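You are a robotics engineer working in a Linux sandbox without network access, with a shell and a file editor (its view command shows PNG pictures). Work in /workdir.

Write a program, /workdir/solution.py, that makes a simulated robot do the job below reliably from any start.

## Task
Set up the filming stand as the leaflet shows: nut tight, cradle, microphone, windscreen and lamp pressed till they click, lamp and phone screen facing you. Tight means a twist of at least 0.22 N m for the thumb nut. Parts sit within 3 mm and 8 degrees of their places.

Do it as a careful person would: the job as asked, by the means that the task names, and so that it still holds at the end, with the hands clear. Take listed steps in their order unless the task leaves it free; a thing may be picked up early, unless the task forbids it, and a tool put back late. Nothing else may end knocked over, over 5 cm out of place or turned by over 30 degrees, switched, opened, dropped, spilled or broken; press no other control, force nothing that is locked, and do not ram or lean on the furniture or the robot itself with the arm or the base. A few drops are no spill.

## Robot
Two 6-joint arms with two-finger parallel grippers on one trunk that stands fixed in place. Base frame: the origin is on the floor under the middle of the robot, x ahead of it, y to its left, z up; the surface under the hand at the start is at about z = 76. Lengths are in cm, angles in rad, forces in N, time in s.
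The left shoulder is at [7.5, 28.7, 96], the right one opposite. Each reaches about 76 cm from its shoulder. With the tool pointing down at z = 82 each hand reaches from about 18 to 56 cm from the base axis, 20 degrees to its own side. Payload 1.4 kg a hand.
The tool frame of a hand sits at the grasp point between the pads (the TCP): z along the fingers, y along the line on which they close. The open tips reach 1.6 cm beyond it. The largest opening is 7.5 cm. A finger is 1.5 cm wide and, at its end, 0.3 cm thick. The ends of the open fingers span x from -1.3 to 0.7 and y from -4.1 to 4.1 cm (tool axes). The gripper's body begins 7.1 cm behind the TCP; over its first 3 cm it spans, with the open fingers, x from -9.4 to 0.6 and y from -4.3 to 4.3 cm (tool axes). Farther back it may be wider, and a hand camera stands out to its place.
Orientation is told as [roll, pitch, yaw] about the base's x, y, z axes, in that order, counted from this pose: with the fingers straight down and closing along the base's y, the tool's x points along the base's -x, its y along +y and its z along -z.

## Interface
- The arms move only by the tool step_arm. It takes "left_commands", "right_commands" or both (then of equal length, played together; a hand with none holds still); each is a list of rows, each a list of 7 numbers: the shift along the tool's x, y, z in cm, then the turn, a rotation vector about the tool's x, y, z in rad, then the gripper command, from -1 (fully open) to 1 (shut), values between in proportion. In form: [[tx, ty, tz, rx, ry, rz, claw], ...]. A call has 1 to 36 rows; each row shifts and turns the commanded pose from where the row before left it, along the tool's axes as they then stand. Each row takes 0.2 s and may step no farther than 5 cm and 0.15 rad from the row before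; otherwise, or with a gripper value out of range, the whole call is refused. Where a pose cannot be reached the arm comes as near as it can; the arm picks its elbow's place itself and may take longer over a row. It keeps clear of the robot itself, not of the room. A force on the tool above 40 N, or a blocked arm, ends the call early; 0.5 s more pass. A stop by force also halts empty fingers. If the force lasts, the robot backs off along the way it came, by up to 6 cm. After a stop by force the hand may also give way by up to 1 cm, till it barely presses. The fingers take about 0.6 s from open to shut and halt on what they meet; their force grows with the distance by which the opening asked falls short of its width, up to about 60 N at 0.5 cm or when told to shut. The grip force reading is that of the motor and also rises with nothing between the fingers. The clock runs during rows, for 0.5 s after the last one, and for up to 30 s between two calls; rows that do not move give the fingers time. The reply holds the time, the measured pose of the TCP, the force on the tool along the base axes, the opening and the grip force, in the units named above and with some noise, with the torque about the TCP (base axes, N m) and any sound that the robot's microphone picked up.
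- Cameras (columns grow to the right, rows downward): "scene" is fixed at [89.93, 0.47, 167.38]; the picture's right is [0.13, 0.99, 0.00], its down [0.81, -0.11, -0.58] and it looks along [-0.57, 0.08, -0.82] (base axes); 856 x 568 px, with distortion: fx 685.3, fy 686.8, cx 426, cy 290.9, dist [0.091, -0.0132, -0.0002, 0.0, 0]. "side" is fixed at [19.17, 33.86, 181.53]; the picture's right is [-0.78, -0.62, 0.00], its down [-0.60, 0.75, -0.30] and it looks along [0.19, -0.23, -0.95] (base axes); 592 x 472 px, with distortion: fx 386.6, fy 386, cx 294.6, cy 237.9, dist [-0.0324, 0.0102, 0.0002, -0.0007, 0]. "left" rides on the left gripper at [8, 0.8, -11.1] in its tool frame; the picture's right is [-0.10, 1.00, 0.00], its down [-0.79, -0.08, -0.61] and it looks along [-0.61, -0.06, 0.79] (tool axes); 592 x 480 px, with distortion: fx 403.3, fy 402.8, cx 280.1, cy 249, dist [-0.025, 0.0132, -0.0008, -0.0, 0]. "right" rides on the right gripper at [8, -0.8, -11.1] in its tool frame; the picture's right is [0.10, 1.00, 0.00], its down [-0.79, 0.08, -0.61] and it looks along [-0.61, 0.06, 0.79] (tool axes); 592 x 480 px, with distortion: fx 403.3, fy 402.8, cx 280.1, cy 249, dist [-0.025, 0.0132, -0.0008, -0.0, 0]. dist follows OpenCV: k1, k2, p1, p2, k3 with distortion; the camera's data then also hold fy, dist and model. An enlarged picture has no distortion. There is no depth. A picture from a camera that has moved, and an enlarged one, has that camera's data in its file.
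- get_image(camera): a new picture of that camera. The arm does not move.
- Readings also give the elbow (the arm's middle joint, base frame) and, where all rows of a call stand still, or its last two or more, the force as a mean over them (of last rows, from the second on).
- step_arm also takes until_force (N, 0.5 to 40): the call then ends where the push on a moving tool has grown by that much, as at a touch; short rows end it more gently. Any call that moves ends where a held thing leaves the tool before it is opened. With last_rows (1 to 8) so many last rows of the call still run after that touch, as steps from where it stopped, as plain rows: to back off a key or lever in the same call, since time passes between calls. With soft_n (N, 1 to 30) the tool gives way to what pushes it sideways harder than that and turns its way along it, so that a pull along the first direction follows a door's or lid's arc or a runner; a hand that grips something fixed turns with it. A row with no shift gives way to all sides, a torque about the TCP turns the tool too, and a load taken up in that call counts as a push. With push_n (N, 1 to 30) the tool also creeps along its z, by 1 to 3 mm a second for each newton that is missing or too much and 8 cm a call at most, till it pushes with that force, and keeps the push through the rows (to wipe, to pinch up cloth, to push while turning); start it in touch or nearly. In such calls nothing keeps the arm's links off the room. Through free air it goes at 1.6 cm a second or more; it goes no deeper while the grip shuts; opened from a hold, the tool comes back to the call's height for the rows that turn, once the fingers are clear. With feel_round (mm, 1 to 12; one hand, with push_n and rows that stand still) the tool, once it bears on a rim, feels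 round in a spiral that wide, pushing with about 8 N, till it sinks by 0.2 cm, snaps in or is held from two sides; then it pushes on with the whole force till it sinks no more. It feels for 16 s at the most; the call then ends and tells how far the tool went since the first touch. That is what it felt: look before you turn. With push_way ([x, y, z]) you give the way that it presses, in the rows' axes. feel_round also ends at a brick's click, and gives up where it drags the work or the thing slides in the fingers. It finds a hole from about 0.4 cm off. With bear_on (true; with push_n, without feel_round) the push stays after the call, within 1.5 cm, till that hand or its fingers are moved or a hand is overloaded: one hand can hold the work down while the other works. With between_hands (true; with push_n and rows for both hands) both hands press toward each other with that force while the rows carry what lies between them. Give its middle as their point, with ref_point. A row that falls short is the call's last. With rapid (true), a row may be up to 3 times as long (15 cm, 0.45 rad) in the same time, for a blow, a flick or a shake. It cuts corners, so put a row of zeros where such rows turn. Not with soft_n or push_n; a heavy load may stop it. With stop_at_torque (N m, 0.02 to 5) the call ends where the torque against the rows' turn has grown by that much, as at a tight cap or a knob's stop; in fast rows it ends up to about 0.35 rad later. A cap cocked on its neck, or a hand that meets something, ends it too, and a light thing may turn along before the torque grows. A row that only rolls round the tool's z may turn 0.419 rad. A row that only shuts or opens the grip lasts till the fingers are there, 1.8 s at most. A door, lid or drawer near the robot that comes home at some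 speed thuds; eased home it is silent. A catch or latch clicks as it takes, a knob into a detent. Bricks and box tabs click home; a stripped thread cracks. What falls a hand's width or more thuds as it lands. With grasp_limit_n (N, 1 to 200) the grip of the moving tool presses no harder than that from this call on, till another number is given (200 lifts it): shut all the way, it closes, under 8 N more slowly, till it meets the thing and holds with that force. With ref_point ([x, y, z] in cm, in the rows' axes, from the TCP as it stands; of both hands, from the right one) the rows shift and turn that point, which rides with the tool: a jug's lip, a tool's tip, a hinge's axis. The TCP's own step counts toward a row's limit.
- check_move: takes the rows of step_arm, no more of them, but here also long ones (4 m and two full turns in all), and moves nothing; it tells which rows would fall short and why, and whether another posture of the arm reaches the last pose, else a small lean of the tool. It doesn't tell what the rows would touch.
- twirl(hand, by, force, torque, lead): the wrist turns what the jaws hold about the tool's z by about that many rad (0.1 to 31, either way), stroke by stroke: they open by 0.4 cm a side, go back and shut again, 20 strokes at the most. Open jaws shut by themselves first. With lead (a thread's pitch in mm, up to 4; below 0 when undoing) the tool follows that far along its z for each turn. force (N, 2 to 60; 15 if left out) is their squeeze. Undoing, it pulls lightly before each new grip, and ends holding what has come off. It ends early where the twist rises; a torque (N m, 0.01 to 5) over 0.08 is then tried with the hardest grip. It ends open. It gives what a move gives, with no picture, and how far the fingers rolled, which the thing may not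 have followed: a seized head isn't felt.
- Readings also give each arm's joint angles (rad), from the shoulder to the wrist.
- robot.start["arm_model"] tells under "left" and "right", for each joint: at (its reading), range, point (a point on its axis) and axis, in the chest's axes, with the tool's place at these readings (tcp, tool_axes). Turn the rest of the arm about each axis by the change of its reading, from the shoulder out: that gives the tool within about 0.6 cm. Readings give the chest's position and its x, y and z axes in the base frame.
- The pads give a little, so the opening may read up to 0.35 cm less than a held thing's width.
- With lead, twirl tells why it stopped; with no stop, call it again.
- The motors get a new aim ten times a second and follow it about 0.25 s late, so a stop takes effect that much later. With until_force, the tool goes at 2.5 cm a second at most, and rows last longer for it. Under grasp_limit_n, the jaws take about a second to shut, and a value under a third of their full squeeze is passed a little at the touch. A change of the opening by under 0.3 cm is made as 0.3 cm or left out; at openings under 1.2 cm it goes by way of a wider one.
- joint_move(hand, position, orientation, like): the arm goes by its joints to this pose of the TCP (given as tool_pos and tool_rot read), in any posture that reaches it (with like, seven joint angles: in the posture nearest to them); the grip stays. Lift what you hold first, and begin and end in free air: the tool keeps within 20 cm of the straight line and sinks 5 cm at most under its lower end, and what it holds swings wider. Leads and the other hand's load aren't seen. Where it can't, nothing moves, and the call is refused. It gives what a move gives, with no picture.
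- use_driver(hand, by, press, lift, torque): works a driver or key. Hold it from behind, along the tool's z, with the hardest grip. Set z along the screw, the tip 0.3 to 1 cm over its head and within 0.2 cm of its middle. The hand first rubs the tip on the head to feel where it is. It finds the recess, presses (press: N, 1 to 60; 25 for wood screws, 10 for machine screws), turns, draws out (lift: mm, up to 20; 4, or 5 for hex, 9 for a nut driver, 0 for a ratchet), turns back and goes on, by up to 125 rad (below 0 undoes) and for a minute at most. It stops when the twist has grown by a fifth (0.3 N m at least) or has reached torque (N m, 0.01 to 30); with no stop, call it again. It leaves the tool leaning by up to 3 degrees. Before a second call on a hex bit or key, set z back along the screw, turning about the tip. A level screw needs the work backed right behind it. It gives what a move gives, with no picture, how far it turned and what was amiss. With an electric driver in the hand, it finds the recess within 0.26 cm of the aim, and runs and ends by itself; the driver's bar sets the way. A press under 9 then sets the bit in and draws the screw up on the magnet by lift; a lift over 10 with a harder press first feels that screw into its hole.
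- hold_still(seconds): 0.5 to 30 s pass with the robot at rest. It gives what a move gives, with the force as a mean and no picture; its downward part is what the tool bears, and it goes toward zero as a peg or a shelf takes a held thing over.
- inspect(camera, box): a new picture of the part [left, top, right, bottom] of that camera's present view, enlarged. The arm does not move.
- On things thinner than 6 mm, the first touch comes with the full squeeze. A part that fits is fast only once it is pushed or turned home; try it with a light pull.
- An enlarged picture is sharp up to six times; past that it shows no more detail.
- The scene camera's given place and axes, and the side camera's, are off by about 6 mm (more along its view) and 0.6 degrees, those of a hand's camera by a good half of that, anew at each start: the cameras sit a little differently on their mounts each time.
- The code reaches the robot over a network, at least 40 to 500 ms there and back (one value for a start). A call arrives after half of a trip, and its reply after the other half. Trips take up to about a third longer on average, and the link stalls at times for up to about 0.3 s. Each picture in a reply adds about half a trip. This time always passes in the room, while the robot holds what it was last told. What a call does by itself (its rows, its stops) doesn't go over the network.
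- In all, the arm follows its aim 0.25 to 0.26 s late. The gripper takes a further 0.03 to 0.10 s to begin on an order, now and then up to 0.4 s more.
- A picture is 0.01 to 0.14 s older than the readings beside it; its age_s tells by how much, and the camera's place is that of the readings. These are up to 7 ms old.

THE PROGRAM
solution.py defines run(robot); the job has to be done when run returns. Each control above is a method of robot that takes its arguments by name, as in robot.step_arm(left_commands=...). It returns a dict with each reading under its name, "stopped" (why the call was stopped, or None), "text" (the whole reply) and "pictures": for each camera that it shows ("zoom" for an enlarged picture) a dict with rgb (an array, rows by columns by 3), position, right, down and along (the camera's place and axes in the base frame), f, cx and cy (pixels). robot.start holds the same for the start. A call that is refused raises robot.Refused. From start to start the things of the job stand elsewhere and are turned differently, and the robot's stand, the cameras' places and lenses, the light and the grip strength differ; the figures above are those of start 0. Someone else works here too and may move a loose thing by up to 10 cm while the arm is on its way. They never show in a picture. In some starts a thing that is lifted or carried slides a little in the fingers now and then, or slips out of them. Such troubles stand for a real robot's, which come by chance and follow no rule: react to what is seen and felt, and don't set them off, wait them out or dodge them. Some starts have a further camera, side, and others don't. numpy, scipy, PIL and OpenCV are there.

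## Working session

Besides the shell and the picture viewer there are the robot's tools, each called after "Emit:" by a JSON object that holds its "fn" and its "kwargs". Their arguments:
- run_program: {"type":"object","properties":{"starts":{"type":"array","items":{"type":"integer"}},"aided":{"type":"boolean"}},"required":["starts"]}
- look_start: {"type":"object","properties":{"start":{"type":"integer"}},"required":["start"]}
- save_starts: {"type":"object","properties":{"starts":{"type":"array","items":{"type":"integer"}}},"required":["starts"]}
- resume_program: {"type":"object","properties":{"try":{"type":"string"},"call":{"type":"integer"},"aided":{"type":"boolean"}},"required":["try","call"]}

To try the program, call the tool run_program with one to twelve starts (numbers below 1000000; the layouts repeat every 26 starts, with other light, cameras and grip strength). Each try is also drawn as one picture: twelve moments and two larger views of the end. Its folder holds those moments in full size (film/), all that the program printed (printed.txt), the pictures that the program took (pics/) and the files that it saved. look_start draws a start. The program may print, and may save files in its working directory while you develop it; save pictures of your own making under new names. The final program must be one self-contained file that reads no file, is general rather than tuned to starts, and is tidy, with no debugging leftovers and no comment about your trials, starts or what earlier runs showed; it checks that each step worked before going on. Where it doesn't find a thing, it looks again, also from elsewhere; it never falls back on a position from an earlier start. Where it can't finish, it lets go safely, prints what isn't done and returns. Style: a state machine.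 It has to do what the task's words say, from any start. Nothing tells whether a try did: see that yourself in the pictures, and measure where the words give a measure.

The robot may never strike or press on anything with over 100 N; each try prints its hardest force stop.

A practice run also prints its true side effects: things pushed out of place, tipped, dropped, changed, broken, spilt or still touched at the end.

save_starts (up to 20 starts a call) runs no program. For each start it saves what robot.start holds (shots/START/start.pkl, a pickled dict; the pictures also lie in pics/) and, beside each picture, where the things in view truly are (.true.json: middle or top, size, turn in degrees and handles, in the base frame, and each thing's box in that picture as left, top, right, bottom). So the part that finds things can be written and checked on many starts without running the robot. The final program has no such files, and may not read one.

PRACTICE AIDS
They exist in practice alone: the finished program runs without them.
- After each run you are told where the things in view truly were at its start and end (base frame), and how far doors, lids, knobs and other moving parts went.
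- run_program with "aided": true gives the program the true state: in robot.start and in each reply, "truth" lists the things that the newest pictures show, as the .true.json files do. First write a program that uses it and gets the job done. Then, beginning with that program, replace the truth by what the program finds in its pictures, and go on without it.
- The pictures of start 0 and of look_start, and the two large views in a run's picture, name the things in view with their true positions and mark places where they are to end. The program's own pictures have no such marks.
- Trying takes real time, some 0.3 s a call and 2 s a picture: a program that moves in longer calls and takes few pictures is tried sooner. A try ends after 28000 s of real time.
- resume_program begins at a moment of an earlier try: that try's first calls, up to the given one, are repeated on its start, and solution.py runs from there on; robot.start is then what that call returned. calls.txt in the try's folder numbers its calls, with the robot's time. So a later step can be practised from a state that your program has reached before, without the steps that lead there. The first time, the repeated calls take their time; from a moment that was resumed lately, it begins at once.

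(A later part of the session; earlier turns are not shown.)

```bash
cd /workdir && cat src/head.py src/kin.py src/shape.py src/parts.py src/hand.py
```

```text
"""Sets up the filming stand with two soft arms.

Every thing, camera and arm has a pose in one shared estimate (Belief), which is corrected by fitting the
things' edges to pictures (Fit). Arm drives a hand to a true pose against its joints' friction, Route picks
grasps and ways, and Job is the state machine that works through the leaflet. Lengths are in cm.
"""
import contextlib
import copy
import functools
import itertools
import math
import re
from collections import namedtuple

import cv2
import numpy as np
from scipy.spatial import ConvexHull, cKDTree
from scipy.spatial.transform import Rotation

HANDS = ('left', 'right')
X, Y, Z = np.eye(3)
TOOL_DOWN = np.diag([-1.0, 1.0, -1.0])


# ---------------------------------------------------------------- geometry (all of it takes stacks as well)

def skew(v):
    K = np.zeros(np.shape(v) + (3,))
    K[..., [2, 0, 1], [1, 2, 0]] = v
    return K - K.swapaxes(-1, -2)


def rot(vector):
    """Rotation matrix of a rotation vector."""
    K, half_turns = skew(vector), np.linalg.norm(vector, axis=-1)[..., None, None] / math.pi
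    return np.eye(3) + np.sinc(half_turns) * K + 0.5 * np.sinc(half_turns / 2) ** 2 * K @ K


def rotvec(matrix):
    return Rotation.from_matrix(matrix).as_rotvec()


def pose(position=(0, 0, 0), rotation=np.eye(3)):
    T = np.zeros(np.broadcast_shapes(np.shape(position)[:-1], np.shape(rotation)[:-2]) + (4, 4))
    T[..., :3, :3], T[..., :3, 3], T[..., 3, 3] = rotation, position, 1
    return T


def turn(axis, degrees):
    """Pose of a turn about an axis through the origin."""
    return pose(rotation=rot(np.radians(degrees)[..., None] * axis))


def inv(T):
    R = T[..., :3, :3].swapaxes(-1, -2)
    return pose(-(R @ T[..., :3, 3:])[..., 0], R)


def apply(T, points):
    """Points moved by a pose; a stack of poses gives a stack of point lists."""
    shift = T[..., :3, 3] if T.ndim == 2 or np.ndim(points) == 1 else T[..., None, :3, 3]
    return np.asarray(points, float) @ T[..., :3, :3].swapaxes(-1, -2) + shift


def screw(twist):
    """Pose reached along a twist (shift at the origin, rotation vector)."""
    K, angle = skew(twist[..., 3:]), np.linalg.norm(twist[..., 3:], axis=-1)[..., None, None] + 1e-4
    V = np.eye(3) + (1 - np.cos(angle)) / angle ** 2 * K + (angle - np.sin(angle)) / angle ** 3 * K @ K
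    return pose((V @ twist[..., :3, None])[..., 0], rot(twist[..., 3:]))


def adjoint(T):
    """Takes twists from a pose's own axes to those that it is given in."""
    A = np.zeros((6, 6))
    A[:3, :3] = A[3:, 3:] = T[:3, :3]
    A[:3, 3:] = skew(T[:3, 3]) @ T[:3, :3]
    return A


def between(A, B, shares):
    """Poses on the straight way from A to B."""
    shares = np.asarray(shares, float)[..., None]
    spin = rotvec(B[:3, :3] @ A[:3, :3].T)
    return pose(A[:3, 3] + shares * (B[:3, 3] - A[:3, 3]), rot(shares * spin) @ A[:3, :3])


def angle_between(A, B):
    cosine = ((A[..., :3, :3] * B[..., :3, :3]).sum((-1, -2)) - 1) / 2
    return np.degrees(np.arccos(np.clip(cosine, -1, 1)))


def length(v):
    return np.linalg.norm(v, axis=-1)


def unit(v):
    return np.asarray(v, float) / np.maximum(length(v), 1e-12)[..., None]


def wrap(angle):
    return (angle + math.pi) % (2 * math.pi) - math.pi


def tool_pose(position, heading=0.0, lean=0.0, roll=0.0):
    """Tool that leans from straight down toward the heading and is then rolled about its z (degrees)."""
    return pose(position) @ turn(Z, heading) @ turn(-Y, lean) @ pose(rotation=TOOL_DOWN) @ turn(Z, roll)


class Chain:
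    """Kinematics of one arm, from the robot's own arm model."""
    USED = [0, 1, 3, 4, 5, 6]

    def __init__(self, model, chest):
        self.zero = np.array(model['at'])[self.USED]
        self.limits = np.array(model['range'])[self.USED]
        self.points = np.array(model['point'])[self.USED] + chest
        self.axes = unit(np.array(model['axis'])[self.USED])
        u, _, vt = np.linalg.svd(np.array(model['tool_axes']).T)
        self.tool = pose(np.array(model['tcp']) + chest, u @ vt)
        a, b = self.axes[4:]
        self.wrist = self.points[4] + a * np.linalg.lstsq(np.c_[a, -b], self.points[5] - self.points[4], rcond=None)[0][0]

    def links(self, q):
        """The motion of each link from the model's posture."""
        R = rot((q - self.zero)[..., None] * self.axes)
        links = pose(self.points - (R @ self.points[..., None])[..., 0], R)
        for k in range(1, 6):
            links[..., k, :, :] = links[..., k - 1, :, :] @ links[..., k, :, :]
        return links

    def forward(self, q):
        return self.links(q)[..., 5, :, :] @ self.tool

    def twists(self, q):
        """The tool's twist for each joint's turn, as columns."""
        links = self.links(q)
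        axes = (links[..., :3, :3] @ self.axes[..., None])[..., 0]
        points = (links[..., :3, :3] @ self.points[..., None])[..., 0] + links[..., :3, 3]
        return np.concatenate([np.cross(points, axes), axes], -1).swapaxes(-1, -2)

    def inverse(self, T):
        """Joint angles for a tool pose, elbow up; the elbow comes out straight where it is out of reach."""
        p, w = self.points, self.axes
        radial = np.cross(w[1], Z)
        flat = lambda v: v @ radial - 1j * v[..., 2]
        motion = T @ inv(self.tool)
        wrist = apply(motion, self.wrist) - p[0]
        swing = wrap(np.arctan2(wrist[..., 1], wrist[..., 0]) - math.atan2(radial[1], radial[0]))
        back = rot(-swing[..., None] * Z)
        wrist, R = (back @ wrist[..., None])[..., 0] + p[0], back @ motion[..., :3, :3]
        pitch = np.angle(flat(R @ w[5]) / flat(w[5]))
        reach = flat(wrist - p[1]) - flat(self.wrist - p[3]) * np.exp(1j * pitch)
        upper, fore = flat(p[2] - p[1]), flat(p[3] - p[2])
        cosine = (abs(reach) ** 2 - abs(upper) ** 2 - abs(fore) ** 2) / (2 * abs(upper * fore))
        elbow = np.arccos(np.clip(cosine, -1, 1)) - np.angle(fore / upper)
        shoulder = np.angle(reach / (upper + fore * np.exp(1j * elbow)))
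        R = rot(-pitch[..., None] * w[1]) @ R
        yaw = np.arctan2(R @ w[5] @ np.cross(w[4], w[5]), R @ w[5] @ w[5])
        spun = rot(-yaw[..., None] * w[4]) @ R @ w[4]
        roll = np.arctan2(spun @ np.cross(w[5], w[4]), spun @ w[4])
        q = self.zero + np.stack([swing * w[0][2], shoulder, elbow, pitch - shoulder - elbow, yaw, roll], -1)
        return self.limits.mean(1) + wrap(q - self.limits.mean(1))

    def margin(self, q):
        """How far the joints keep from their ends, the elbow from straight and the wrist from its lock (rad)."""
        room = np.minimum(q - self.limits[:, 0], self.limits[:, 1] - q) - [0, 0, 0, 0, 0.2, 0]
        return np.minimum(room.min(-1), 0.6 * (q[..., 2] - 0.25))


# ---------------------------------------------------------------- shapes

DARK, LIGHT, RED, METAL, WOOD = range(5)
TONES = np.array([[-1, 0], [1, 0], [0, 1], [0, 0], [0, 0.6]])  # brightness and redness


def circle(radius, sides=48):
    a = np.arange(sides) * 2 * math.pi / sides
    return radius * np.c_[np.cos(a), np.sin(a)]


def rectangle(depth, width, corner=0.0, steps=4):
    quadrants = [(1, 1), (-1, 1), (-1, -1), (1, -1)]
    if not corner:
        return np.array(quadrants) * [depth / 2, width / 2]
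    arc = np.linspace(0, math.pi / 2, steps + 1)
    return np.vstack([np.multiply(s, [depth / 2 - corner, width / 2 - corner])
                      + corner * np.c_[np.cos(arc + k * math.pi / 2), np.sin(arc + k * math.pi / 2)]
                      for k, s in enumerate(quadrants)])


def inset(outline, by):
    """A convex outline with each side moved inward."""
    side = unit(np.roll(outline, -1, 0) - outline)
    inward = np.c_[-side[:, 1], side[:, 0]]
    before = np.roll(inward, 1, 0)
    return outline + by * (inward + before) / (1 + (inward * before).sum(1, keepdims=True))


def at_height(outline, z):
    return np.c_[outline, np.full(len(outline), float(z))]


def prism(outline, profile):
    """Rings of an outline, for a profile of (inset, height)."""
    return np.array([at_height(inset(outline, by), z) for by, z in profile])


def lathe(profile, sides=48):
    """Rings of a turned body, for a profile of (radius, height)."""
    return np.array([at_height(circle(r, sides), z) for r, z in profile])


def box(x, y, z):
    """Rings of a box with these spans."""
    return prism(rectangle(x[1] - x[0], y[1] - y[0]) + [np.mean(x), np.mean(y)], [(0, z[0]), (0, z[1])])


def rod(a, b, radius):
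    """Rings of a rod from a to b."""
    axes = np.linalg.svd(np.subtract(b, a)[None])[2][1:]
    return np.array([end + circle(radius, 8) @ axes for end in (a, b)])


def rounded(bottom, top, radius):
    """Profile of a slab with rounded rims."""
    arc = [(radius * (1 - math.sin(a)), radius * (1 - math.cos(a))) for a in np.linspace(0, math.pi / 2, 4)]
    return [(by, bottom + h) for by, h in arc] + [(by, top - h) for by, h in arc[::-1]]


class Shape:
    """A thing's edges (to find it in pictures), convex solids (for hiding and clearance) and points on them."""

    def __init__(self, grain=0.5):
        self.ends, self.normals = np.zeros((2, 0, 2, 3))
        self.tones, self.drawn = np.zeros((0, 2), int), np.zeros(0, bool)
        self.grain, self.solids, self.corners, self.cloud = grain, [], [], np.zeros((0, 3))

    def edges(self, a, b, left, right, tones, T, creases=True):
        """Edges from a to b, with the normals and tones of the faces to their left and right."""
        ends = np.stack([a, b], -2).reshape(-1, 2, 3)
        normals = np.stack([np.broadcast_to(n, np.shape(a)) for n in (left, right)], -2).reshape(-1, 2, 3)
        tones = np.stack([np.broadcast_to(t, np.shape(a)[:-1]) for t in tones], -1).reshape(-1, 2)
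        sharp = creases & ((normals[:, 0] * normals[:, 1]).sum(1) < 0.55)
        self.drawn = np.r_[self.drawn, sharp | (tones[:, 0] != tones[:, 1])]
        self.ends = np.concatenate([self.ends, apply(T, ends)])
        self.normals = np.concatenate([self.normals, normals @ T[:3, :3].T])
        self.tones = np.concatenate([self.tones, tones])
        return self

    def solid(self, rings, T=np.eye(4)):
        """The convex solid round these rings."""
        rings = apply(T, rings)
        points = rings.reshape(-1, 3)
        self.corners.append(points)
        planes = np.unique(ConvexHull(points).equations.round(3), axis=0)
        self.solids.append((planes, points.mean(0), length(points - points.mean(0)).max()))
        spans = [*zip(points, np.roll(rings, 1, 1).reshape(-1, 3)), *zip(points, rings[1:].reshape(-1, 3))]
        dense = np.vstack([np.linspace(a, b, 2 + int(length(b - a) / self.grain)) for a, b in spans])
        self.cloud = np.r_[self.cloud, dense[np.unique((dense / self.grain * 2).round(), axis=0, return_index=True)[1]]]
        self.half = np.ptp(self.cloud, axis=0) / 2
        self.middle = self.cloud.min(0) + self.half
        return self

    def loft(self, rings, tone, T=np.eye(4), solid=True, base=None, creases=True):
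        """A skin over rings, from the lowest up; base is the tone of a surface that it rises from."""
        ahead = np.roll(rings, -1, 1)
        faces = unit(np.cross(ahead[1:] - rings[:-1], rings[1:] - ahead[:-1]))
        band = np.broadcast_to(tone, len(faces))
        cap = np.broadcast_to(Z, faces[:1].shape)
        skin = np.concatenate([-cap if base is None else cap, faces, cap])
        tones = np.r_[band[0] if base is None else base, band, band[-1]][:, None]
        self.edges(rings, ahead, skin[1:], skin[:-1], (tones[1:], tones[:-1]), T, creases)
        self.edges(rings[:-1], rings[1:], np.roll(faces, 1, 1), faces, (band[:, None], band[:, None]), T, creases)
        return self.solid(rings[:, ::max(1, rings.shape[1] // 16)], T) if solid else self

    def mark(self, outline, z, inside, outside, T=np.eye(4)):
        """A patch or a hole's rim on a face that looks up."""
        ring = at_height(outline, z)
        return self.edges(ring, np.roll(ring, -1, 0), Z, Z, (inside, outside), T)

    def samples(self):
        """Points of its edges, with tangents and faces' normals: so many that some fifty lie on a contour."""
        spans = self.ends[:, 1] - self.ends[:, 0]
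        total, front = np.r_[0, np.cumsum(length(spans))], self.normals @ np.random.default_rng(0).normal(size=(3, 20)) > 0
        marks = np.arange(0.01, total[-1], (length(spans) @ (front[:, 0] != front[:, 1])).mean() / 48)
        k = np.searchsorted(total, marks) - 1
        return self.ends[k, 0] + unit(spans[k]) * (marks - total[k])[:, None], unit(spans[k]), self.normals[k]

    def look_alikes(self):
        """The turns by right angles after which it fills about the same space."""
        turns = Rotation.create_group('O').as_matrix()
        return pose(rotation=turns[(np.abs(np.abs(turns) @ self.half - self.half) < 1.1).all(1)])

    def hides(self, eye, points, grow=-0.04):
        """Which points are hidden from the eye (both in the shape's frame)."""
        hidden = np.zeros(len(points), bool)
        rays = points - eye
        ways = unit(rays)
        for planes, middle, radius in self.solids:
            offset = middle - eye
            near = np.flatnonzero(offset @ offset - np.maximum(ways @ offset, 0) ** 2 < (radius + abs(grow)) ** 2)
            if len(near):
                slope = rays[near] @ planes[:, :3].T
                cut = (grow - planes[:, 3] - planes[:, :3] @ eye) / np.where(np.abs(slope) < 1e-9, 1e-9, slope)
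                enter = np.where(slope <= -1e-9, cut, 0).max(1)
                leave = np.where(slope > -1e-9, cut, 1).min(1)
                hidden[near] |= (0 < enter) & (enter < np.minimum(leave, 1))
        return hidden

    def distance(self, points, most):
        """For each list of points (in the shape's frame), about how far the nearest lies outside it."""
        gaps = np.full(len(points), float(most))
        owner, k = np.nonzero((np.abs(points - self.middle) < self.half + most).all(-1))
        points = points[owner, k]
        for planes, middle, radius in self.solids if len(owner) else ():
            near = np.flatnonzero(((points - middle) ** 2).sum(1) < (radius + most) ** 2)
            np.minimum.at(gaps, owner[near], (points[near] @ planes[:, :3].T + planes[:, 3]).max(1))
        return gaps

    def gap(self, other, poses, most):
        """How far another shape keeps from this one at each of these poses (in this one's frame)."""
        gaps = np.full(len(poses), float(most))
        spans = np.abs(poses[:, :3, :3]) @ other.half
        near = (np.abs(apply(poses, other.middle) - self.middle) < self.half + spans + most).all(1)
        if near.any():
            gaps[near] = np.minimum(self.distance(apply(poses[near], other.cloud), most),
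                                    other.distance(apply(inv(poses[near]), self.cloud), most))
        return gaps


# ---------------------------------------------------------------- the kit (z is up from each part's base)

POST, RING = np.array([2.8, 0, 0]), np.array([-2.8, 0, 1.43])  # on the foot
UPRIGHT = turn(-Y, 90)  # stands a slab on its edge, its face toward -x
EGG = np.array([[1.65 * math.sin(a) * (1 - 0.22 * math.cos(a)), -2.5 * math.cos(a)] for a in np.arange(16) * math.pi / 8])


def wedge(near, far, depth):
    return np.array([[depth, far], [-depth, near], [-depth, -near], [depth, -far]]) / 2


def board_shape():
    shape = Shape(1.0).loft(box((-17, 17), (-43, 43), (-0.9, 0)), METAL)
    for y in (7, -9):
        shape.loft(prism(rectangle(5.95, 0.95), [(0, 0), (0, 0.93), (0.1, 1.03)]), WOOD, pose([-12, y, 0]), base=METAL)
    for T, outline, hole in ((pose([-4, -22, 0]), rectangle(3.2, 4.4), rectangle(1.13, 1.13)),
                             (pose([-4, 18, 0]), rectangle(3.2, 3.2), circle(0.47))):
        shape.loft(prism(outline, [(0, 0), (0, 1.21)]), WOOD, T, base=METAL).mark(hole, 1.21, DARK, METAL, T)
    shape.loft(prism(rectangle(9.2, 2.8), [(0, 0), (0, 2.2)]), WOOD, pose([7.5, -32, 0]), base=METAL)
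    shape.solid(box((-0.5, 0.5), (-0.5, 0.5), (1.18, 3.4)), pose([7, 30, 0]))
    return shape.loft(lathe([(2.17, 0), (2.17, 1.18)]), WOOD, pose([7, 30, 0]), base=METAL)


def foot_shape():
    T = pose(POST)
    shape = Shape().loft(prism(rectangle(12, 19, 1.82), rounded(0, 1.43, 0.16)), DARK)
    shape.loft(lathe([(1.99, 1.43), (1.99, 1.82), (1.29, 2.23)]), DARK, T, base=DARK)
    shape.loft(lathe([(1.29, 2.23), (1.29, 5.97), (1.19, 6.07)]), DARK, T, base=DARK)
    shape.loft(prism(wedge(1.88, 1.15, 1.42), [(0, 6.07), (0, 6.76), (0.1, 7.03)]), METAL, T, base=DARK)
    shape.loft(lathe([(0.59, 7.03), (0.59, 9.0)]), METAL, T, base=METAL)
    shape.loft(prism(rectangle(0.545, 1.0), [(0, 9.2), (0, 11.25), (0.08, 11.4)]), METAL, T, base=METAL)
    rim = prism(EGG, [(-0.37, 0), (-0.37, 0.4), (-0.05, 0.4), (-0.05, 0), (0.3, 0)])
    for k in range(len(EGG)):
        shape.solid(rim[:4, [k - 1, k]].swapaxes(0, 1), pose(RING))
    return shape.loft(rim, [RED, RED, RED, DARK], pose(RING), solid=False, base=DARK)


def remote_shape():
    return Shape().loft(prism(EGG, [(0, 0), (0, 1.17)]), LIGHT).mark(circle(0.8) + [0, 0.71], 1.24, RED, LIGHT)


def bar_shape():
    outline = np.array([[1.5, -15.9], [1.5, 11.3], [0.8, 11.9], [-0.8, 11.9], [-1.5, 11.3], [-1.5, -15.9]])
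    shape = Shape().loft(prism(outline, [(0, 0), (0, 1)]), METAL)
    for z, T, key in ((1, pose(), wedge(2.01, 1.26, 1.48)), (0, turn(Y, 180), wedge(1.26, 2.01, 1.48))):
        for hole in (key, rectangle(1.15, 1.15) + [0, -13.47], circle(0.435) + [0, 10.5]):
            shape.mark(hole, z, DARK, METAL, T)
    return shape.mark(circle(1.06) + [0, 10.5], 1.02, RED, METAL).mark(circle(0.55) + [0, 10.5], 1.02, METAL, RED)


def nut_shape():
    return Shape().loft(lathe([(1.61, 0), (1.73, 0.12), (1.73, 1.4), (1.61, 1.52)]), RED).mark(circle(0.62), 1.52, DARK, METAL)


def cradle_shape():
    shape = Shape().loft(prism(rectangle(1.59, 7.9), [(0, 0), (0, 3.16)]), DARK).mark(rectangle(0.92, 7.28), 3.16, DARK, METAL)
    return shape.loft(prism(rectangle(1.11, 1.11), [(0.07, -0.91), (0, -0.66), (0, 0)]), METAL)


def microphone_shape():
    body = lathe([(0.95, 0), (1.03, 0.08), (1.03, 3.02), (1.03, 3.33), (1.03, 3.94), (0.95, 4.02)])
    shape = Shape().loft(body, [DARK, DARK, RED, DARK, DARK]).loft(lathe([(0.29, -0.9), (0.36, -0.71), (0.36, 0)]), METAL)
    return shape.loft(lathe([(0.8, 4.02), (0.8, 5.78), (0.52, 6.22)]), METAL, base=DARK)


def windscreen_shape(squash=np.zeros(3)):
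    """The foam, shrunk along a way by that vector's length."""
    rings = lathe([(1.5, 0), (1.7, 0.3), (1.7, 2.19), (1.55, 3.1), (1.09, 3.77), (0.05, 4.0)])
    return Shape().loft(rings - ((rings - 2 * Z) @ unit(squash))[..., None] * squash, RED)


def phone_shape():
    T, rings = pose(7.35 * Z) @ UPRIGHT, prism(rectangle(14.52, 7.0), [(0.08, -0.38), (-0.06, -0.26), (0, 0.38), (0.1, 0.38)])
    shape = Shape().loft(rings, [METAL, METAL, DARK], T)
    for up in (4.45, 5.95):
        shape.mark(circle(0.58) + [up, 2.2], 0.4, DARK, METAL, T @ turn(X, 180))
    return shape


def lamp_shape():
    T = pose(11.35 * Z) @ UPRIGHT
    outer = [(7.72, -0.96), (7.92, -0.88), (8.0, -0.68), (8.0, 0.39), (8.0, 0.65), (7.88, 0.94), (7.59, 1.06)]
    rings = lathe([(5.89, -0.96), *outer, *[(13.61 - r, z) for r, z in outer[::-1]]], 64)
    shape = Shape(0.8).loft(rings, [DARK] * 4 + [LIGHT] * 7 + [DARK] * 3, T, solid=False, creases=False)
    for k in range(0, 64, 4):
        shape.solid(rings[[1, 3, 5, 7, 8, 10, 12, 14]][:, [k, (k + 4) % 64]].swapaxes(0, 1), T)
    return shape.loft(lathe([(1.18, 0), (1.18, 3.2)]), DARK)


# ---------------------------------------------------------------- the robot's own shapes

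FINGER = np.array([  # sections from root to tip: pad and back on the camera's side, then back and pad on the far side
    [(0.70, 0.23, -5.20), (0.52, 2.62, -5.56), (-6.73, 1.20, -5.09), (-6.73, 0.34, -5.09)],
    [(0.70, 0.05, -1.50), (0.51, 0.76, -1.07), (-3.30, 0.50, -1.32), (-3.30, 0.10, -1.32)],
    [(0.59, 0.00, 0.35), (0.48, 0.51, 0.42), (-1.87, 0.30, 0.25), (-1.87, 0.01, 0.25)],
    [(0.43, 0.00, 1.66), (0.50, 0.27, 1.69), (-0.61, 0.20, 1.66), (-0.61, 0.01, 1.66)]])
FINGER_ROOT = np.array([[(0.8, 0.3, -7.0), (0.8, 3.0, -7.0), (-9.4, 2.4, -7.0), (-9.4, 0.3, -7.0)],
                        [(0.8, 0.3, -5.7), (0.8, 3.0, -5.7), (-9.4, 2.4, -5.7), (-9.4, 0.3, -5.7)], FINGER[0]])
OPEN = 7.5


def finger_shape(side):
    rings, root = (r[:, ::side] * [1, side, 1] for r in (FINGER, FINGER_ROOT))
    shape = Shape(0.45).loft(rings, METAL, solid=False, creases=False)
    for k in range(len(rings) - 1):
        shape.solid(rings[k:k + 2])
    shape.grain = 1.0
    return shape.solid(root)


def palm_shape(camera):
    """Rail, motor and camera, in the tool's frame."""
    shape = Shape(1.0).solid(box((-9.2, 0.6), (-4.3, 4.3), (-9.0, -7.1))).solid(box((-10.0, -7.0), (-1.8, 1.8), (-12.0, -8.8)))
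    shape.solid(rod((-4.4, 0, -8.8), (-4.4, 0, -21.0), 3.2))
    shape.solid(box((-1.1, 1.1), (-1.1, 1.1), (-2.3, -0.1)), camera)
    return shape.solid(rod((-2, 0, -11.8), apply(camera, -1.8 * Z), 0.6))


def trunk_shape():
    """The plate that bears the arms, and the mast on it."""
    return Shape(2.5).solid(box((-6, 17), (-42, 42), (78, 86))).solid(rod((0, 0, 86), (0, 0, 130), 4.5))


def link_shapes(chain):
    """Upper arm, forearm and wrist housing, where they lie in the arm model's posture."""
    _, shoulder, elbow, pitch = chain.points[:4]
    across, outward = chain.axes[1], unit(chain.points[4] - chain.wrist)
    fore = unit(pitch - elbow)
    upper = Shape(2.5).solid(rod(shoulder, elbow, 4.2))
    forearm = Shape(2.0).solid(rod(elbow + 5 * np.cross(fore, across), pitch, 3.8)).solid(rod(elbow - 4 * across, elbow + 4 * across, 5.5))
    housing = Shape(1.2).solid(rod(pitch - 3.8 * across, pitch + 3.8 * across, 3.5))
    housing.solid(rod(chain.wrist + 3.3 * outward, chain.wrist + 9.5 * outward, 3.3))
    return upper, forearm, housing.solid(rod(pitch, chain.wrist + 5.5 * outward, 3.2))
```

```bash
cd /workdir && cat src/job.py
```

```text
# ---------------------------------------------------------------- the job

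STILL = (0.02, 0.4)  # doubts (cm, degrees) of any part, then of a resting one and of a held one, ever wider
RESTING = [([0.25, 0.25, 0.04], [1, 1, 4]), ([0.9, 0.9, 0.2], [6, 6, 14]), (0.6, [20, 20, 10])]
HELD = [(0.12, 2.5), (0.45, 10), (0.8, [10, 30, 10])]
PITCH, TIGHT = 0.175, 0.38  # the nut's thread, and the twist (N m, with the wrist's friction) at which it is left
LOOKOUTS = [(20, 36, 101, -12, 15), (26, 12, 99, -15, 5), (30, 42, 101, 5, 5)]  # place, heading and lean of the left hand


def wiggle(width=0.35):
    """Small shifts and turns that wind out from a pose and back."""
    phase = np.linspace(0, math.pi, 1 + int(58 * width))[1:]
    swell, angle = np.sin(phase), 14.3 * width * phase
    return pose(width * np.c_[swell * np.cos(angle), swell * np.sin(angle), 0 * swell]) @ turn(Z, 2.5 * swell * np.sin(1.4 * angle))


def aside(step):
    """The step that puts a part out of the way instead: into its holder, or else on a free place of the board."""
    return step._replace(on='board', seat=HOLDERS.get(step.part), turns=1, entry=step.lift - 1.0, snug=0.0, fasten=None)


class Job:
    """The state machine: each state does its work, checks it and returns the next state."""

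    def __init__(self, robot):
        self.world = World(robot)
        self.todo, self.abandoned, self.grasps, self.checks, self.fresh_starts = list(STEPS), [], {}, 0, 4
        self.shaded = []  # the steps whose parts have to make way before the bar goes on
        self.fastened, self.shunned = set(), {step.part: [] for step in STEPS}
        self.begin_step()

    def run(self, state):
        while state:
            try:
                state = state()
            except (Setback, self.world.robot.Refused) as trouble:
                print(f'{self.step.part if self.todo else "at the end"}: {trouble}')
                self.setbacks += 1
                state = self.recover if self.setbacks < 12 and self.todo else self.finish if self.setbacks < 15 else None
        left = [step.part for step in self.todo + self.abandoned if step.on != 'board']
        print('Not done: ' + ', '.join(left) if left else 'The stand is set up.')

    def begin_step(self):
        self.move, self.picked_at, self.setbacks, self.plans = None, [], 0, 0
        for arm in self.world.arms.values():
            arm.clicked = False

    def next_step(self):
        self.todo.pop(0)
        self.begin_step()
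        return self.plan if self.todo else self.finish if self.abandoned else self.check

    @property
    def step(self):
        return self.todo[0]

    @property
    def thing(self):
        return self.world.things[self.step.part]

    def bearer(self, step):
        return self.world.things.get(step.on, self.world.board)

    def seats(self, step):
        """The poses in which a part is home, its face toward the robot."""
        if step.seat is None:
            return resting_places(self.world, self.world.things[step.part])
        seat = self.bearer(step).T @ step.seat
        return seat @ turn(Z, 180 * (seat[0, 0] < 0) + np.arange(step.turns) * 360 / step.turns)

    def above(self, height, like=None):
        """The pose this far over the seat that is turned most like the part."""
        seats = self.seats(self.step)
        return seats[angle_between(seats, self.thing.T if like is None else like).argmin()] @ pose(height * Z)

    def offset(self):
        return apply(inv(self.above(0)), self.thing.position)

    def is_in(self, height, least=0.2):
        """Whether the part stands on its seat's axis, no higher than this; the deeper the seat, the more may it seem off."""
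        step, (x, y, z) = self.step, self.offset()
        within, tilt = max(least, min((step.entry - step.snug) / 2, 0.5)), angle_between(self.above(0), self.thing.T)
        return math.hypot(x, y) < within and -0.5 < z < height + within and tilt < step.sway + 180 / step.turns * (step.turns > 2)

    def has_clicked(self):
        """Whether the part was heard to click while it was at its seat."""
        return self.step.fasten == 'press' and any(arm.clicked for arm in self.world.arms.values()) and length(self.offset()) < 3

    def is_done(self):
        """Whether the part has been left in its place; one that was fastened cannot be just a little off."""
        if self.world.holder(self.thing) or self.step.seat is None:
            return False
        return self.thing in self.fastened and length(self.offset()) < 3 if self.step.fasten else self.is_in(0.1, 0.25)

    # -------- moves that several states share

    def go(self, arm, T):
        goal = arm.joints_for(T)
        if arm.sweep(goal - arm.q) > 0.5:
            arm.travel(free_way(self.world, arm, goal))

    def park(self, arm, place=LOOKOUTS[0]):
        x, y, z, heading, lean = place
        T = tool_pose([x, y * arm.sign, z], heading * arm.sign, lean)
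        if length(arm.hand.position - T[:3, 3]) > 4:
            self.go(arm, T)

    def watch(self, arm):
        """Has the free hand look at the part's seat from the side."""
        arm.grip(OPEN)
        self.go(arm, lookout(self.world, arm, apply(self.above(self.step.entry), lathe([(1.8, -1), (1.8, 1)], 8).reshape(-1, 3))))
        self.world.look([arm.side], without=self.thing)

    def vantage(self, arm, T, load=None):
        """The pose near a given one from which the hand has the most room to come or go."""
        poses = np.array([raised(backed(T, 0 if load else back), up) for back, up in ((2, 2), (0, 3), (3, 0), (1, 1), (0, 1.5), (0, 0))])
        q = arm.joints_for(poses)
        room = clearance(arm.placed(q, arm.width), self.world.obstacles([load]), 2.0)
        return poses[np.argmax(room - np.arange(len(poses)) * 0.15 - 20 * np.maximum(0.06 - arm.chain.margin(q), 0))]

    def sight(self, arm, doubts, others=0, at_seat=False):
        """Measures the part anew, with this hand's camera and so many others."""
        world, thing = self.world, self.thing
        point, holder = thing.position if at_seat else apply(thing.T, thing.shape.middle), world.holder(thing)
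        views = world.look([arm.side] + world.watchers(thing, point, arm.side)[:others], point, 5.5, thing)
        quality, turned = world.measure(thing, views, doubts, holder.hand.T if holder else None)
        if turned:
            raise Setback('it lies the other way round')
        if quality < 0.35 and others < 3:
            self.sight(arm, doubts + (HELD if holder else RESTING)[1:], 3, at_seat)
        elif quality < 0.35 and world.shown(thing, views) > 0.3:
            if not holder:
                world.distrust(thing)
            raise Setback('it does not show where it was')

    def reach_for(self, arm, grasp):
        """Brings the open fingers round the part; tells whether it lay as it was thought to."""
        thing, doubts = self.thing, HELD if self.world.holder(self.thing) else RESTING
        planned, narrow = thing.T @ grasp.T, grasp.width + PLAY > OPEN
        within = 0.07 / np.maximum(np.abs(planned[:3, 1]), 0.35) if narrow else 0.2
        arm.grip(grasp.width + PLAY)
        self.go(arm, self.vantage(arm, backed(planned, grasp.depth)))
        self.sight(arm, doubts, 1)
        for back in (grasp.depth - 0.7, 0):
            target = thing.T @ grasp.T
            if length(target[:3, 3] - planned[:3, 3]) > 0.8 or angle_between(target, planned) > 6:
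                return False
            if narrow and not back:
                arm.settle(backed(target, grasp.depth - 1.0), within=within, degrees=2)
            arm.settle(backed(target, back), within=0.2, degrees=2, tries=2)
            if not back and length(arm.hand.position - (thing.T @ grasp.T)[:3, 3]) > 1.0:
                raise Setback('the fingers are held up')
            self.sight(arm, [STILL, doubts[0]])
        arm.settle(thing.T @ grasp.T, within=0.15, degrees=2, tries=3)
        return True

    def hold(self, arm, grasp):
        """Shuts the fingers on the part, checks that they have it and takes its weight."""
        thing, giver = self.thing, self.world.holder(self.thing)
        arm.grip(0, self.step.squeeze)
        if not max(grasp.width - 1.5, 0.3) < arm.width < grasp.width + 0.35:
            raise Setback('the fingers missed it')
        thing.put(arm.hand, thing.T).loosen(*HELD[0], arm.hand.T)
        if giver:
            giver.take_weight(0, apply(thing.T, thing.shape.middle))
        arm.take_weight(self.step.weight, apply(thing.T, thing.shape.middle))

    def draw(self, arm, least):
        """Lifts the held part clear of where it was, and wiggles it if it sticks."""
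        world, thing, start, lifts = self.world, self.thing, self.thing.T, least + np.linspace(0, 1.5, 6)
        q = arm.joints_for(raised(arm.hand.T, lifts))
        room = clearance(arm.placed(q, arm.width) + [(thing.shape, raised(start, lifts), 0.0)], world.obstacles([thing]), 1.5)
        lift = lifts[np.argmax(room + 0.02 * lifts - 20 * np.maximum(0.06 - arm.chain.margin(q), 0))]
        for force in (0, 0, 2, 4, 0):
            if force:
                self.bear(arm, -force, raised(start, thing.position[2] - start[2, 3]) @ wiggle())
            arm.follow(arm.line(raised(start, lift) @ inv(thing.value), 0.4))
            if thing.position[2] - start[2, 3] > lift - 0.9:
                return
        raise Setback('it is stuck')

    def let_go(self, arm, grasp, parent, play=PLAY):
        """Lets the part rest, opens the fingers and backs away."""
        arm.take_weight(0, apply(self.thing.T, self.thing.shape.middle))
        self.thing.put(parent, self.thing.T)
        arm.grip(grasp.width + play)
        self.back_off(arm, grasp.depth)

    def back_off(self, arm, depth):
        out = backed(arm.hand.T, depth)
        path = np.vstack([arm.line(out, 0.8), arm.joints_for(self.vantage(arm, out))])
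        arm.follow(path[np.r_[True, np.minimum.accumulate(arm.chain.margin(path[1:])) > 0.02]])

    def draw_clear(self, arm):
        """Makes sure that the held part is free of all else."""
        thing, lifts = self.thing, np.arange(0, 8, 0.5)
        lift = lifts[np.argmax(clearance([(thing.shape, raised(thing.T, lifts), 0.0)], self.world.obstacles([thing]), 1.0) > 0.2)]
        if lift:
            self.draw(arm, lift + 1)

    def carry(self, arm, T):
        """Takes the held part to a pose, or to somewhat above it."""
        self.draw_clear(arm)
        self.park(arm.partner)
        self.go(arm, self.vantage(arm, T @ inv(self.thing.value), self.thing))

    def steer(self, arm, T, **limits):
        """Brings the held part to a pose nearby."""
        start = arm.hand.T
        if length(T[:2, 3] - self.thing.position[:2]) > 4 or angle_between(T, self.thing.T) > 25:
            raise Setback('it has shifted in the fingers')
        arm.settle(T @ inv(self.thing.value), self.thing.position, **limits)
        if length(T[:3, 3] - self.thing.position) > 1.5:
            arm.follow(arm.line(start, 0.7), 0)
            raise Setback('something is in its way')

    def bear(self, arm, force, poses):
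        """Presses the held part down while it is led through these poses."""
        arm.follow(arm.joints_for(poses @ inv(self.thing.value)), arm.winding(-force * Z, self.thing.position))

    def sink(self, arm, floor, width):
        """Lowers the held part toward a height over its seat, and wiggles it where it sticks."""
        for _ in range(8):
            aim = max(self.offset()[2] - 1.5, floor - 0.2)
            arm.follow(arm.line(self.above(aim) @ inv(self.thing.value), 0.25), 0)
            stuck = self.offset()[2]
            if stuck > aim + 0.35 or aim < floor:
                for force in (2.0, 4.0):
                    if self.offset()[2] > max(floor + 0.08, stuck - 0.3):
                        self.bear(arm, force, self.above(self.offset()[2]) @ wiggle(width))
                if self.offset()[2] > stuck - 0.3 or self.offset()[2] < floor + 0.15:
                    break
        if arm.load.any():
            self.bear(arm, 0.5, np.array([self.above(self.offset()[2])] * 2))

    def snug(self, arm, room):
        """Twists the nut with a firm grip, by so many degrees at most; tells whether it bore the twist that makes it tight."""
        arm.grip(0, 45)
        axis, gripped, twists, turned = pose(self.thing.position), arm.hand.T, [0.0], 0.0
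        while len(twists) < 20 and turned > -room and np.mean(twists[-2:]) < TIGHT:
            wound = arm.winding(np.zeros(3), axis[:3, 3], -min(25 + 8 * len(twists), 52) * Z)
            arm.follow(arm.joints_for(axis @ turn(Z, turned - np.array([0.6, 1.2])) @ inv(axis) @ gripped), wound)
            turned = math.degrees(rotvec(arm.hand.T[:3, :3] @ gripped[:3, :3].T)[2])
            twists.append(arm.torque[2])
        arm.follow([arm.q], 0)
        return np.mean(twists[-2:]) >= TIGHT

    def mount(self, step, degrees):
        """Takes a part to be home, but for its play."""
        thing, seats = self.world.things[step.part], self.seats(step)
        seat = seats[angle_between(seats, thing.T).argmin()]
        thing.put(self.bearer(step), seat).loosen(0.03, degrees, seat)

    def unsettle(self):
        """Allows for a touch having shifted whatever bears the seat."""
        for bearer in self.bearer(self.step).line()[:-1]:
            bearer.loosen([0.05, 0.05, 0], [0, 0, 0.4])

    # -------- states

    def survey(self):
        world = self.world
        pictures = world.robot.start['pictures']
        views = [View(pictures[name], world.lenses[name].camera) for name in world.fixed + list(HANDS)]
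        if not world.find_board(views):
            raise Setback('the board is not in sight')
        for arm, view in zip(world.arms.values(), views[-2:]):
            world.learn(view, arm.fingers)
        for arm in world.arms.values():
            self.park(arm)
        Search(world, [world.things[name] for name in LOOSE]).run()
        shadow = cKDTree(bar_shadow(world))
        gaps = {thing.name: shadow.query(apply(thing.T, thing.shape.cloud)[:, :2])[0].min() for thing in world.known()}
        self.shaded = [step for step in STEPS[2:6] if gaps.get(step.part, NEVER) < 2.5]
        return self.plan

    def plan(self):
        world, step, thing = self.world, self.step, self.thing
        self.plans += 1
        if self.plans > 40:
            return self.finish
        if thing in world.missing:
            return self.search
        if self.is_done():
            return self.next_step()
        self.fastened.discard(thing)
        if step.fasten == 'tighten' and self.is_in(step.snug) and not world.holder(thing):
            return self.tighten
        if step is STEPS[1] and self.shaded:
            self.todo.insert(0, aside(self.shaded.pop()))
            return self.plan
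        if thing.name not in self.grasps:
            self.grasps[thing.name] = usable_grasps(thing, world.arms['left'])
        seats = raised(self.seats(step), step.snug * (step.fasten == 'tighten'))
        for slack in (0, 0.3, 0.6):
            grasps = [grasp._replace(slack=grasp.slack + slack) for grasp in self.grasps[thing.name]]
            self.move = Route(world, step, grasps, seats, self.shunned[step.part]).solve()
            if self.move and not world.holder(thing):
                return self.pick
            if self.move:
                return self.hand_over if self.move.aloft else self.set_down if self.move.onward or step.seat is None else self.seat
        if step.seat is None and not world.holder(thing):
            return self.next_step()
        if not world.holder(thing):
            world.distrust(thing)
        raise Setback('no hold takes it to its place')

    def search(self):
        world, thing = self.world, self.thing
        trail, hints = [*self.picked_at, thing.T], [self.above(0), self.above(self.step.snug)]
        for place in np.roll(LOOKOUTS, -len(world.distrusted[thing]), 0):
            for arm in world.arms.values():
                self.park(arm, place)
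                arm.grip(OPEN)
            world.adopt(world.trials(world.board, world.known(), [world.take('scene')], [(0, 0), ([2, 2, 0], [0, 0, 3])]))
            Search(world, [thing], trail, hints).run()
            if thing not in world.missing:
                return self.plan
        self.setbacks += 3
        raise Setback('it is not in sight')

    def pick(self):
        arm, grasp = self.move.hold
        self.park(arm.partner)
        if not self.reach_for(arm, grasp):
            self.back_off(arm, 1.0)
            return self.plan
        self.picked_at = [self.thing.T]
        self.hold(arm, grasp)
        if self.step.fasten == 'press' and self.is_in(self.step.snug):
            return self.press
        self.draw(arm, self.step.lift)
        self.sight(arm, HELD, 1)
        return self.plan

    def hand_over(self):
        (giver, given), (taker, taken) = self.move.hold, self.move.onward.hold
        self.draw_clear(giver)
        self.park(taker)
        self.go(giver, self.move.goal @ inv(self.thing.value))
        if not self.reach_for(taker, taken):
            self.back_off(taker, 1.0)
            return self.plan
        self.hold(taker, taken)
        giver.grip(given.width + PLAY)
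        self.back_off(giver, given.depth)
        self.sight(taker, HELD, 1)
        return self.plan

    def set_down(self):
        (arm, grasp), goal = self.move.hold, self.move.goal
        self.carry(arm, raised(goal, 1.5))
        self.sight(arm, HELD)
        self.steer(arm, raised(goal, 0.6), within=0.2, tries=2)
        arm.follow(arm.line(raised(goal, -0.1) @ inv(self.thing.value), 0.25), 0)
        self.let_go(arm, grasp, self.world.board)
        self.world.rest(self.thing, goal)
        self.sight(arm, RESTING)
        return self.plan if self.move.onward else self.next_step()

    def seat(self):
        step, arm, height = self.step, self.move.hold.arm, self.step.entry
        self.unsettle()
        self.carry(arm, self.above(height + 1.0, self.move.goal))
        blind = not arm.lens.shows(self.above(0)[None, :3, 3])[0]
        for attempt in range(5):
            if attempt == (0 if blind or self.setbacks else 1):
                self.watch(arm.partner)
            if not attempt:
                self.sight(arm, HELD, 1 + blind, True)
            self.steer(arm, self.above(height + 0.3), tries=3)
            self.sight(arm, [STILL, *HELD], 2, True)
            self.steer(arm, self.above(height + 0.25), tries=2)
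            if length(self.offset()[:2]) < 0.4:
                self.sink(arm, step.snug, 0.35 if attempt < 3 else 0.6)
                if self.offset()[2] > step.snug + 0.2:
                    self.unsettle()
                self.sight(arm, [(0.05, 1.0), *HELD[1:]], 2, True)
            if self.is_in(step.snug) or self.has_clicked():
                return getattr(self, step.fasten or 'release')
            height = min(self.offset()[2], step.entry)
            if length(self.offset()[:2]) > 0.45:
                height = step.entry
                arm.follow(arm.line(raised(arm.hand.T, max(height + 0.7 - self.offset()[2], 0.3)), 0.4))
        raise Setback('it does not go into its place')

    def press(self):
        thing, arm, force = self.thing, self.move.hold.arm, 3
        home, newton = arm.joints_for(raised(arm.hand.T, -self.offset()[2])), arm.winding(-Z, thing.position)
        most = min(FIRM, arm.MOST_WOUND / np.abs(newton).max())
        while not arm.clicked and force < most:
            force = min(force + 3, most)
            arm.follow([home] * 3, np.outer(force - np.arange(3)[::-1], newton))
        arm.follow([home] * 6, np.outer(np.linspace(force, 1, 7)[1:], newton))
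        if not arm.clicked:
            self.sight(arm, HELD, 1, True)
            raise Setback('it did not click')
        return self.release

    def tighten(self):
        """Runs the nut down with a grip so light that the fingers slip once it bears on the bar."""
        world, nut, bar, foot = self.world, self.thing, self.world.things['bar'], self.world.things['foot']
        if world.holder(nut):
            self.let_go(*self.move.hold, foot)
        hold, angles = widest_stroke(world, nut)
        (arm, grasp), turns = hold, turn(Z, np.linspace(angles[0], angles[-1], 2 + int(np.ptp(angles) / 7)))
        self.move, middle = Move(hold, nut.T, False, None), len(turns) // 2
        stroke = lambda: pose(nut.position) @ turns @ grasp.T
        self.park(arm.partner)
        nut.put(foot, pose(nut.position) @ turns[middle])
        if not self.reach_for(arm, grasp):
            raise Setback('it is not on its thread')
        lead = PITCH * np.ptp(angles) / 360

        def swing_back(to):
            at = max(angle_between(stroke(), arm.hand.T).argmin(), to)
            arm.follow(arm.joints_for(stroke()[to:at + 1][::-1]))

        for count in range(1, int(1.6 / lead)):
            swing_back(0)
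            arm.grip(0, 9)
            arm.follow(arm.joints_for(raised(stroke(), -0.1)), 0)
            twist = arm.torque[2]
            nut.put(foot, raised(nut.T, -min(lead, max(self.offset()[2], 0))))
            arm.grip(grasp.width + 1.1)
            swing_back(middle)
            if count % 5 == 0 or self.offset()[2] < 0.12:
                bar.loosen(0.03, [3, 0.5, 1], foot.T @ STEPS[1].seat)
                self.sight(arm, [([0.03, 0.03, 0.15], 0.5)], 1)
            if self.offset()[2] < (0.15 if twist > 0.16 or count % 5 == 0 else 0.03):
                arm.settle(stroke()[middle], within=0.15, degrees=2, tries=2)
                if self.snug(arm, np.ptp(angles) / 2):
                    self.mount(STEPS[1], [0.3, 0.3, 1.5])
                    return self.release
                arm.grip(grasp.width + 1.1)
        raise Setback('it does not run down its thread')

    def release(self):
        (arm, grasp), step = self.move.hold, self.step
        self.let_go(arm, grasp, self.bearer(step), 0.8)
        if self.has_clicked() or step.fasten == 'tighten':
            self.fastened.add(self.thing)
        self.unsettle()
        self.mount(step, [0.5, 0.5, 2] if step.fasten else [step.sway / 2, 2, 2])
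        self.sight(arm, [(0.05, 0.5)] + [(0.5, 10)] * (self.thing not in self.fastened), 1, True)
        if not self.is_done():
            raise Setback('it did not stay in its place')
        return self.next_step()

    def check(self):
        """Looks the whole stand over, and takes up again any step that no longer holds."""
        world = self.world
        for arm in world.arms.values():
            self.park(arm)
        self.checks += 1
        views = world.look(world.lenses, world.things['nut'].position + 3 * Z, 19.0)
        for step in STEPS:
            thing = world.things[step.part]
            if world.measure(thing, views, [(0.05, 1.0), (0.05, 4.0)], thing.T)[0] < 0.3 < world.shown(thing, views):
                world.missing.add(thing)
                self.todo.append(step)
        return self.plan if self.todo and self.checks < 3 else None

    def recover(self):
        """Takes stock of what the hands hold, and brings them out of tight places."""
        world, step, thing = self.world, self.step, self.thing
        holder, move = world.holder(thing), self.move
        if self.has_clicked():
            self.fastened.add(thing)
            if holder and move:
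                return self.release
        self.move = None
        if holder:
            holder.grip(0, step.squeeze)
        if holder and holder.width < 0.3:
            world.missing.add(thing.put(world.board, thing.T))
            holder.take_weight(0, holder.hand.position)
        elif move:
            self.shunned[step.part].append(move)
        for arm in world.arms.values():
            if arm is world.holder(thing):
                with contextlib.suppress(Setback):
                    self.sight(arm, HELD, 2)
            elif clearance(arm.placed(arm.q[None], arm.width), world.obstacles(), 2.5)[0] < 2.5:
                arm.grip(min(max(arm.width, move.hold.grasp.width if move else 0) + 0.8, OPEN))
                self.back_off(arm, 3.5)
        if world.holder(thing) and self.setbacks % 4 == 3 and step.on != 'board' and self.fresh_starts:
            self.fresh_starts -= 1
            self.todo.insert(0, aside(step))
        return self.plan

    def finish(self):
        """Gives up what is left: puts away what is held, or at least lowers it, and takes the hands away."""
        world = self.world
        holder = self.todo and world.holder(self.thing)
        if holder and not self.abandoned:
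            self.abandoned, self.todo = self.todo, [aside(self.step)]
            self.begin_step()
            return self.plan
        if holder:
            thing, drops = self.thing, np.arange(0, 40, 0.3)
            room = clearance([(thing.shape, raised(thing.T, -drops), 0.0)], world.obstacles([thing]), 0.3)
            with contextlib.suppress(Setback):
                holder.follow(holder.line(raised(holder.hand.T, -drops[np.argmax(room < 0.3)]), 0.5), 0)
            self.let_go(holder, Grasp(None, holder.width, 0), world.board)
        for arm in world.arms.values():
            self.park(arm)


def run(robot):
    job = Job(robot)
    job.run(job.survey)
```

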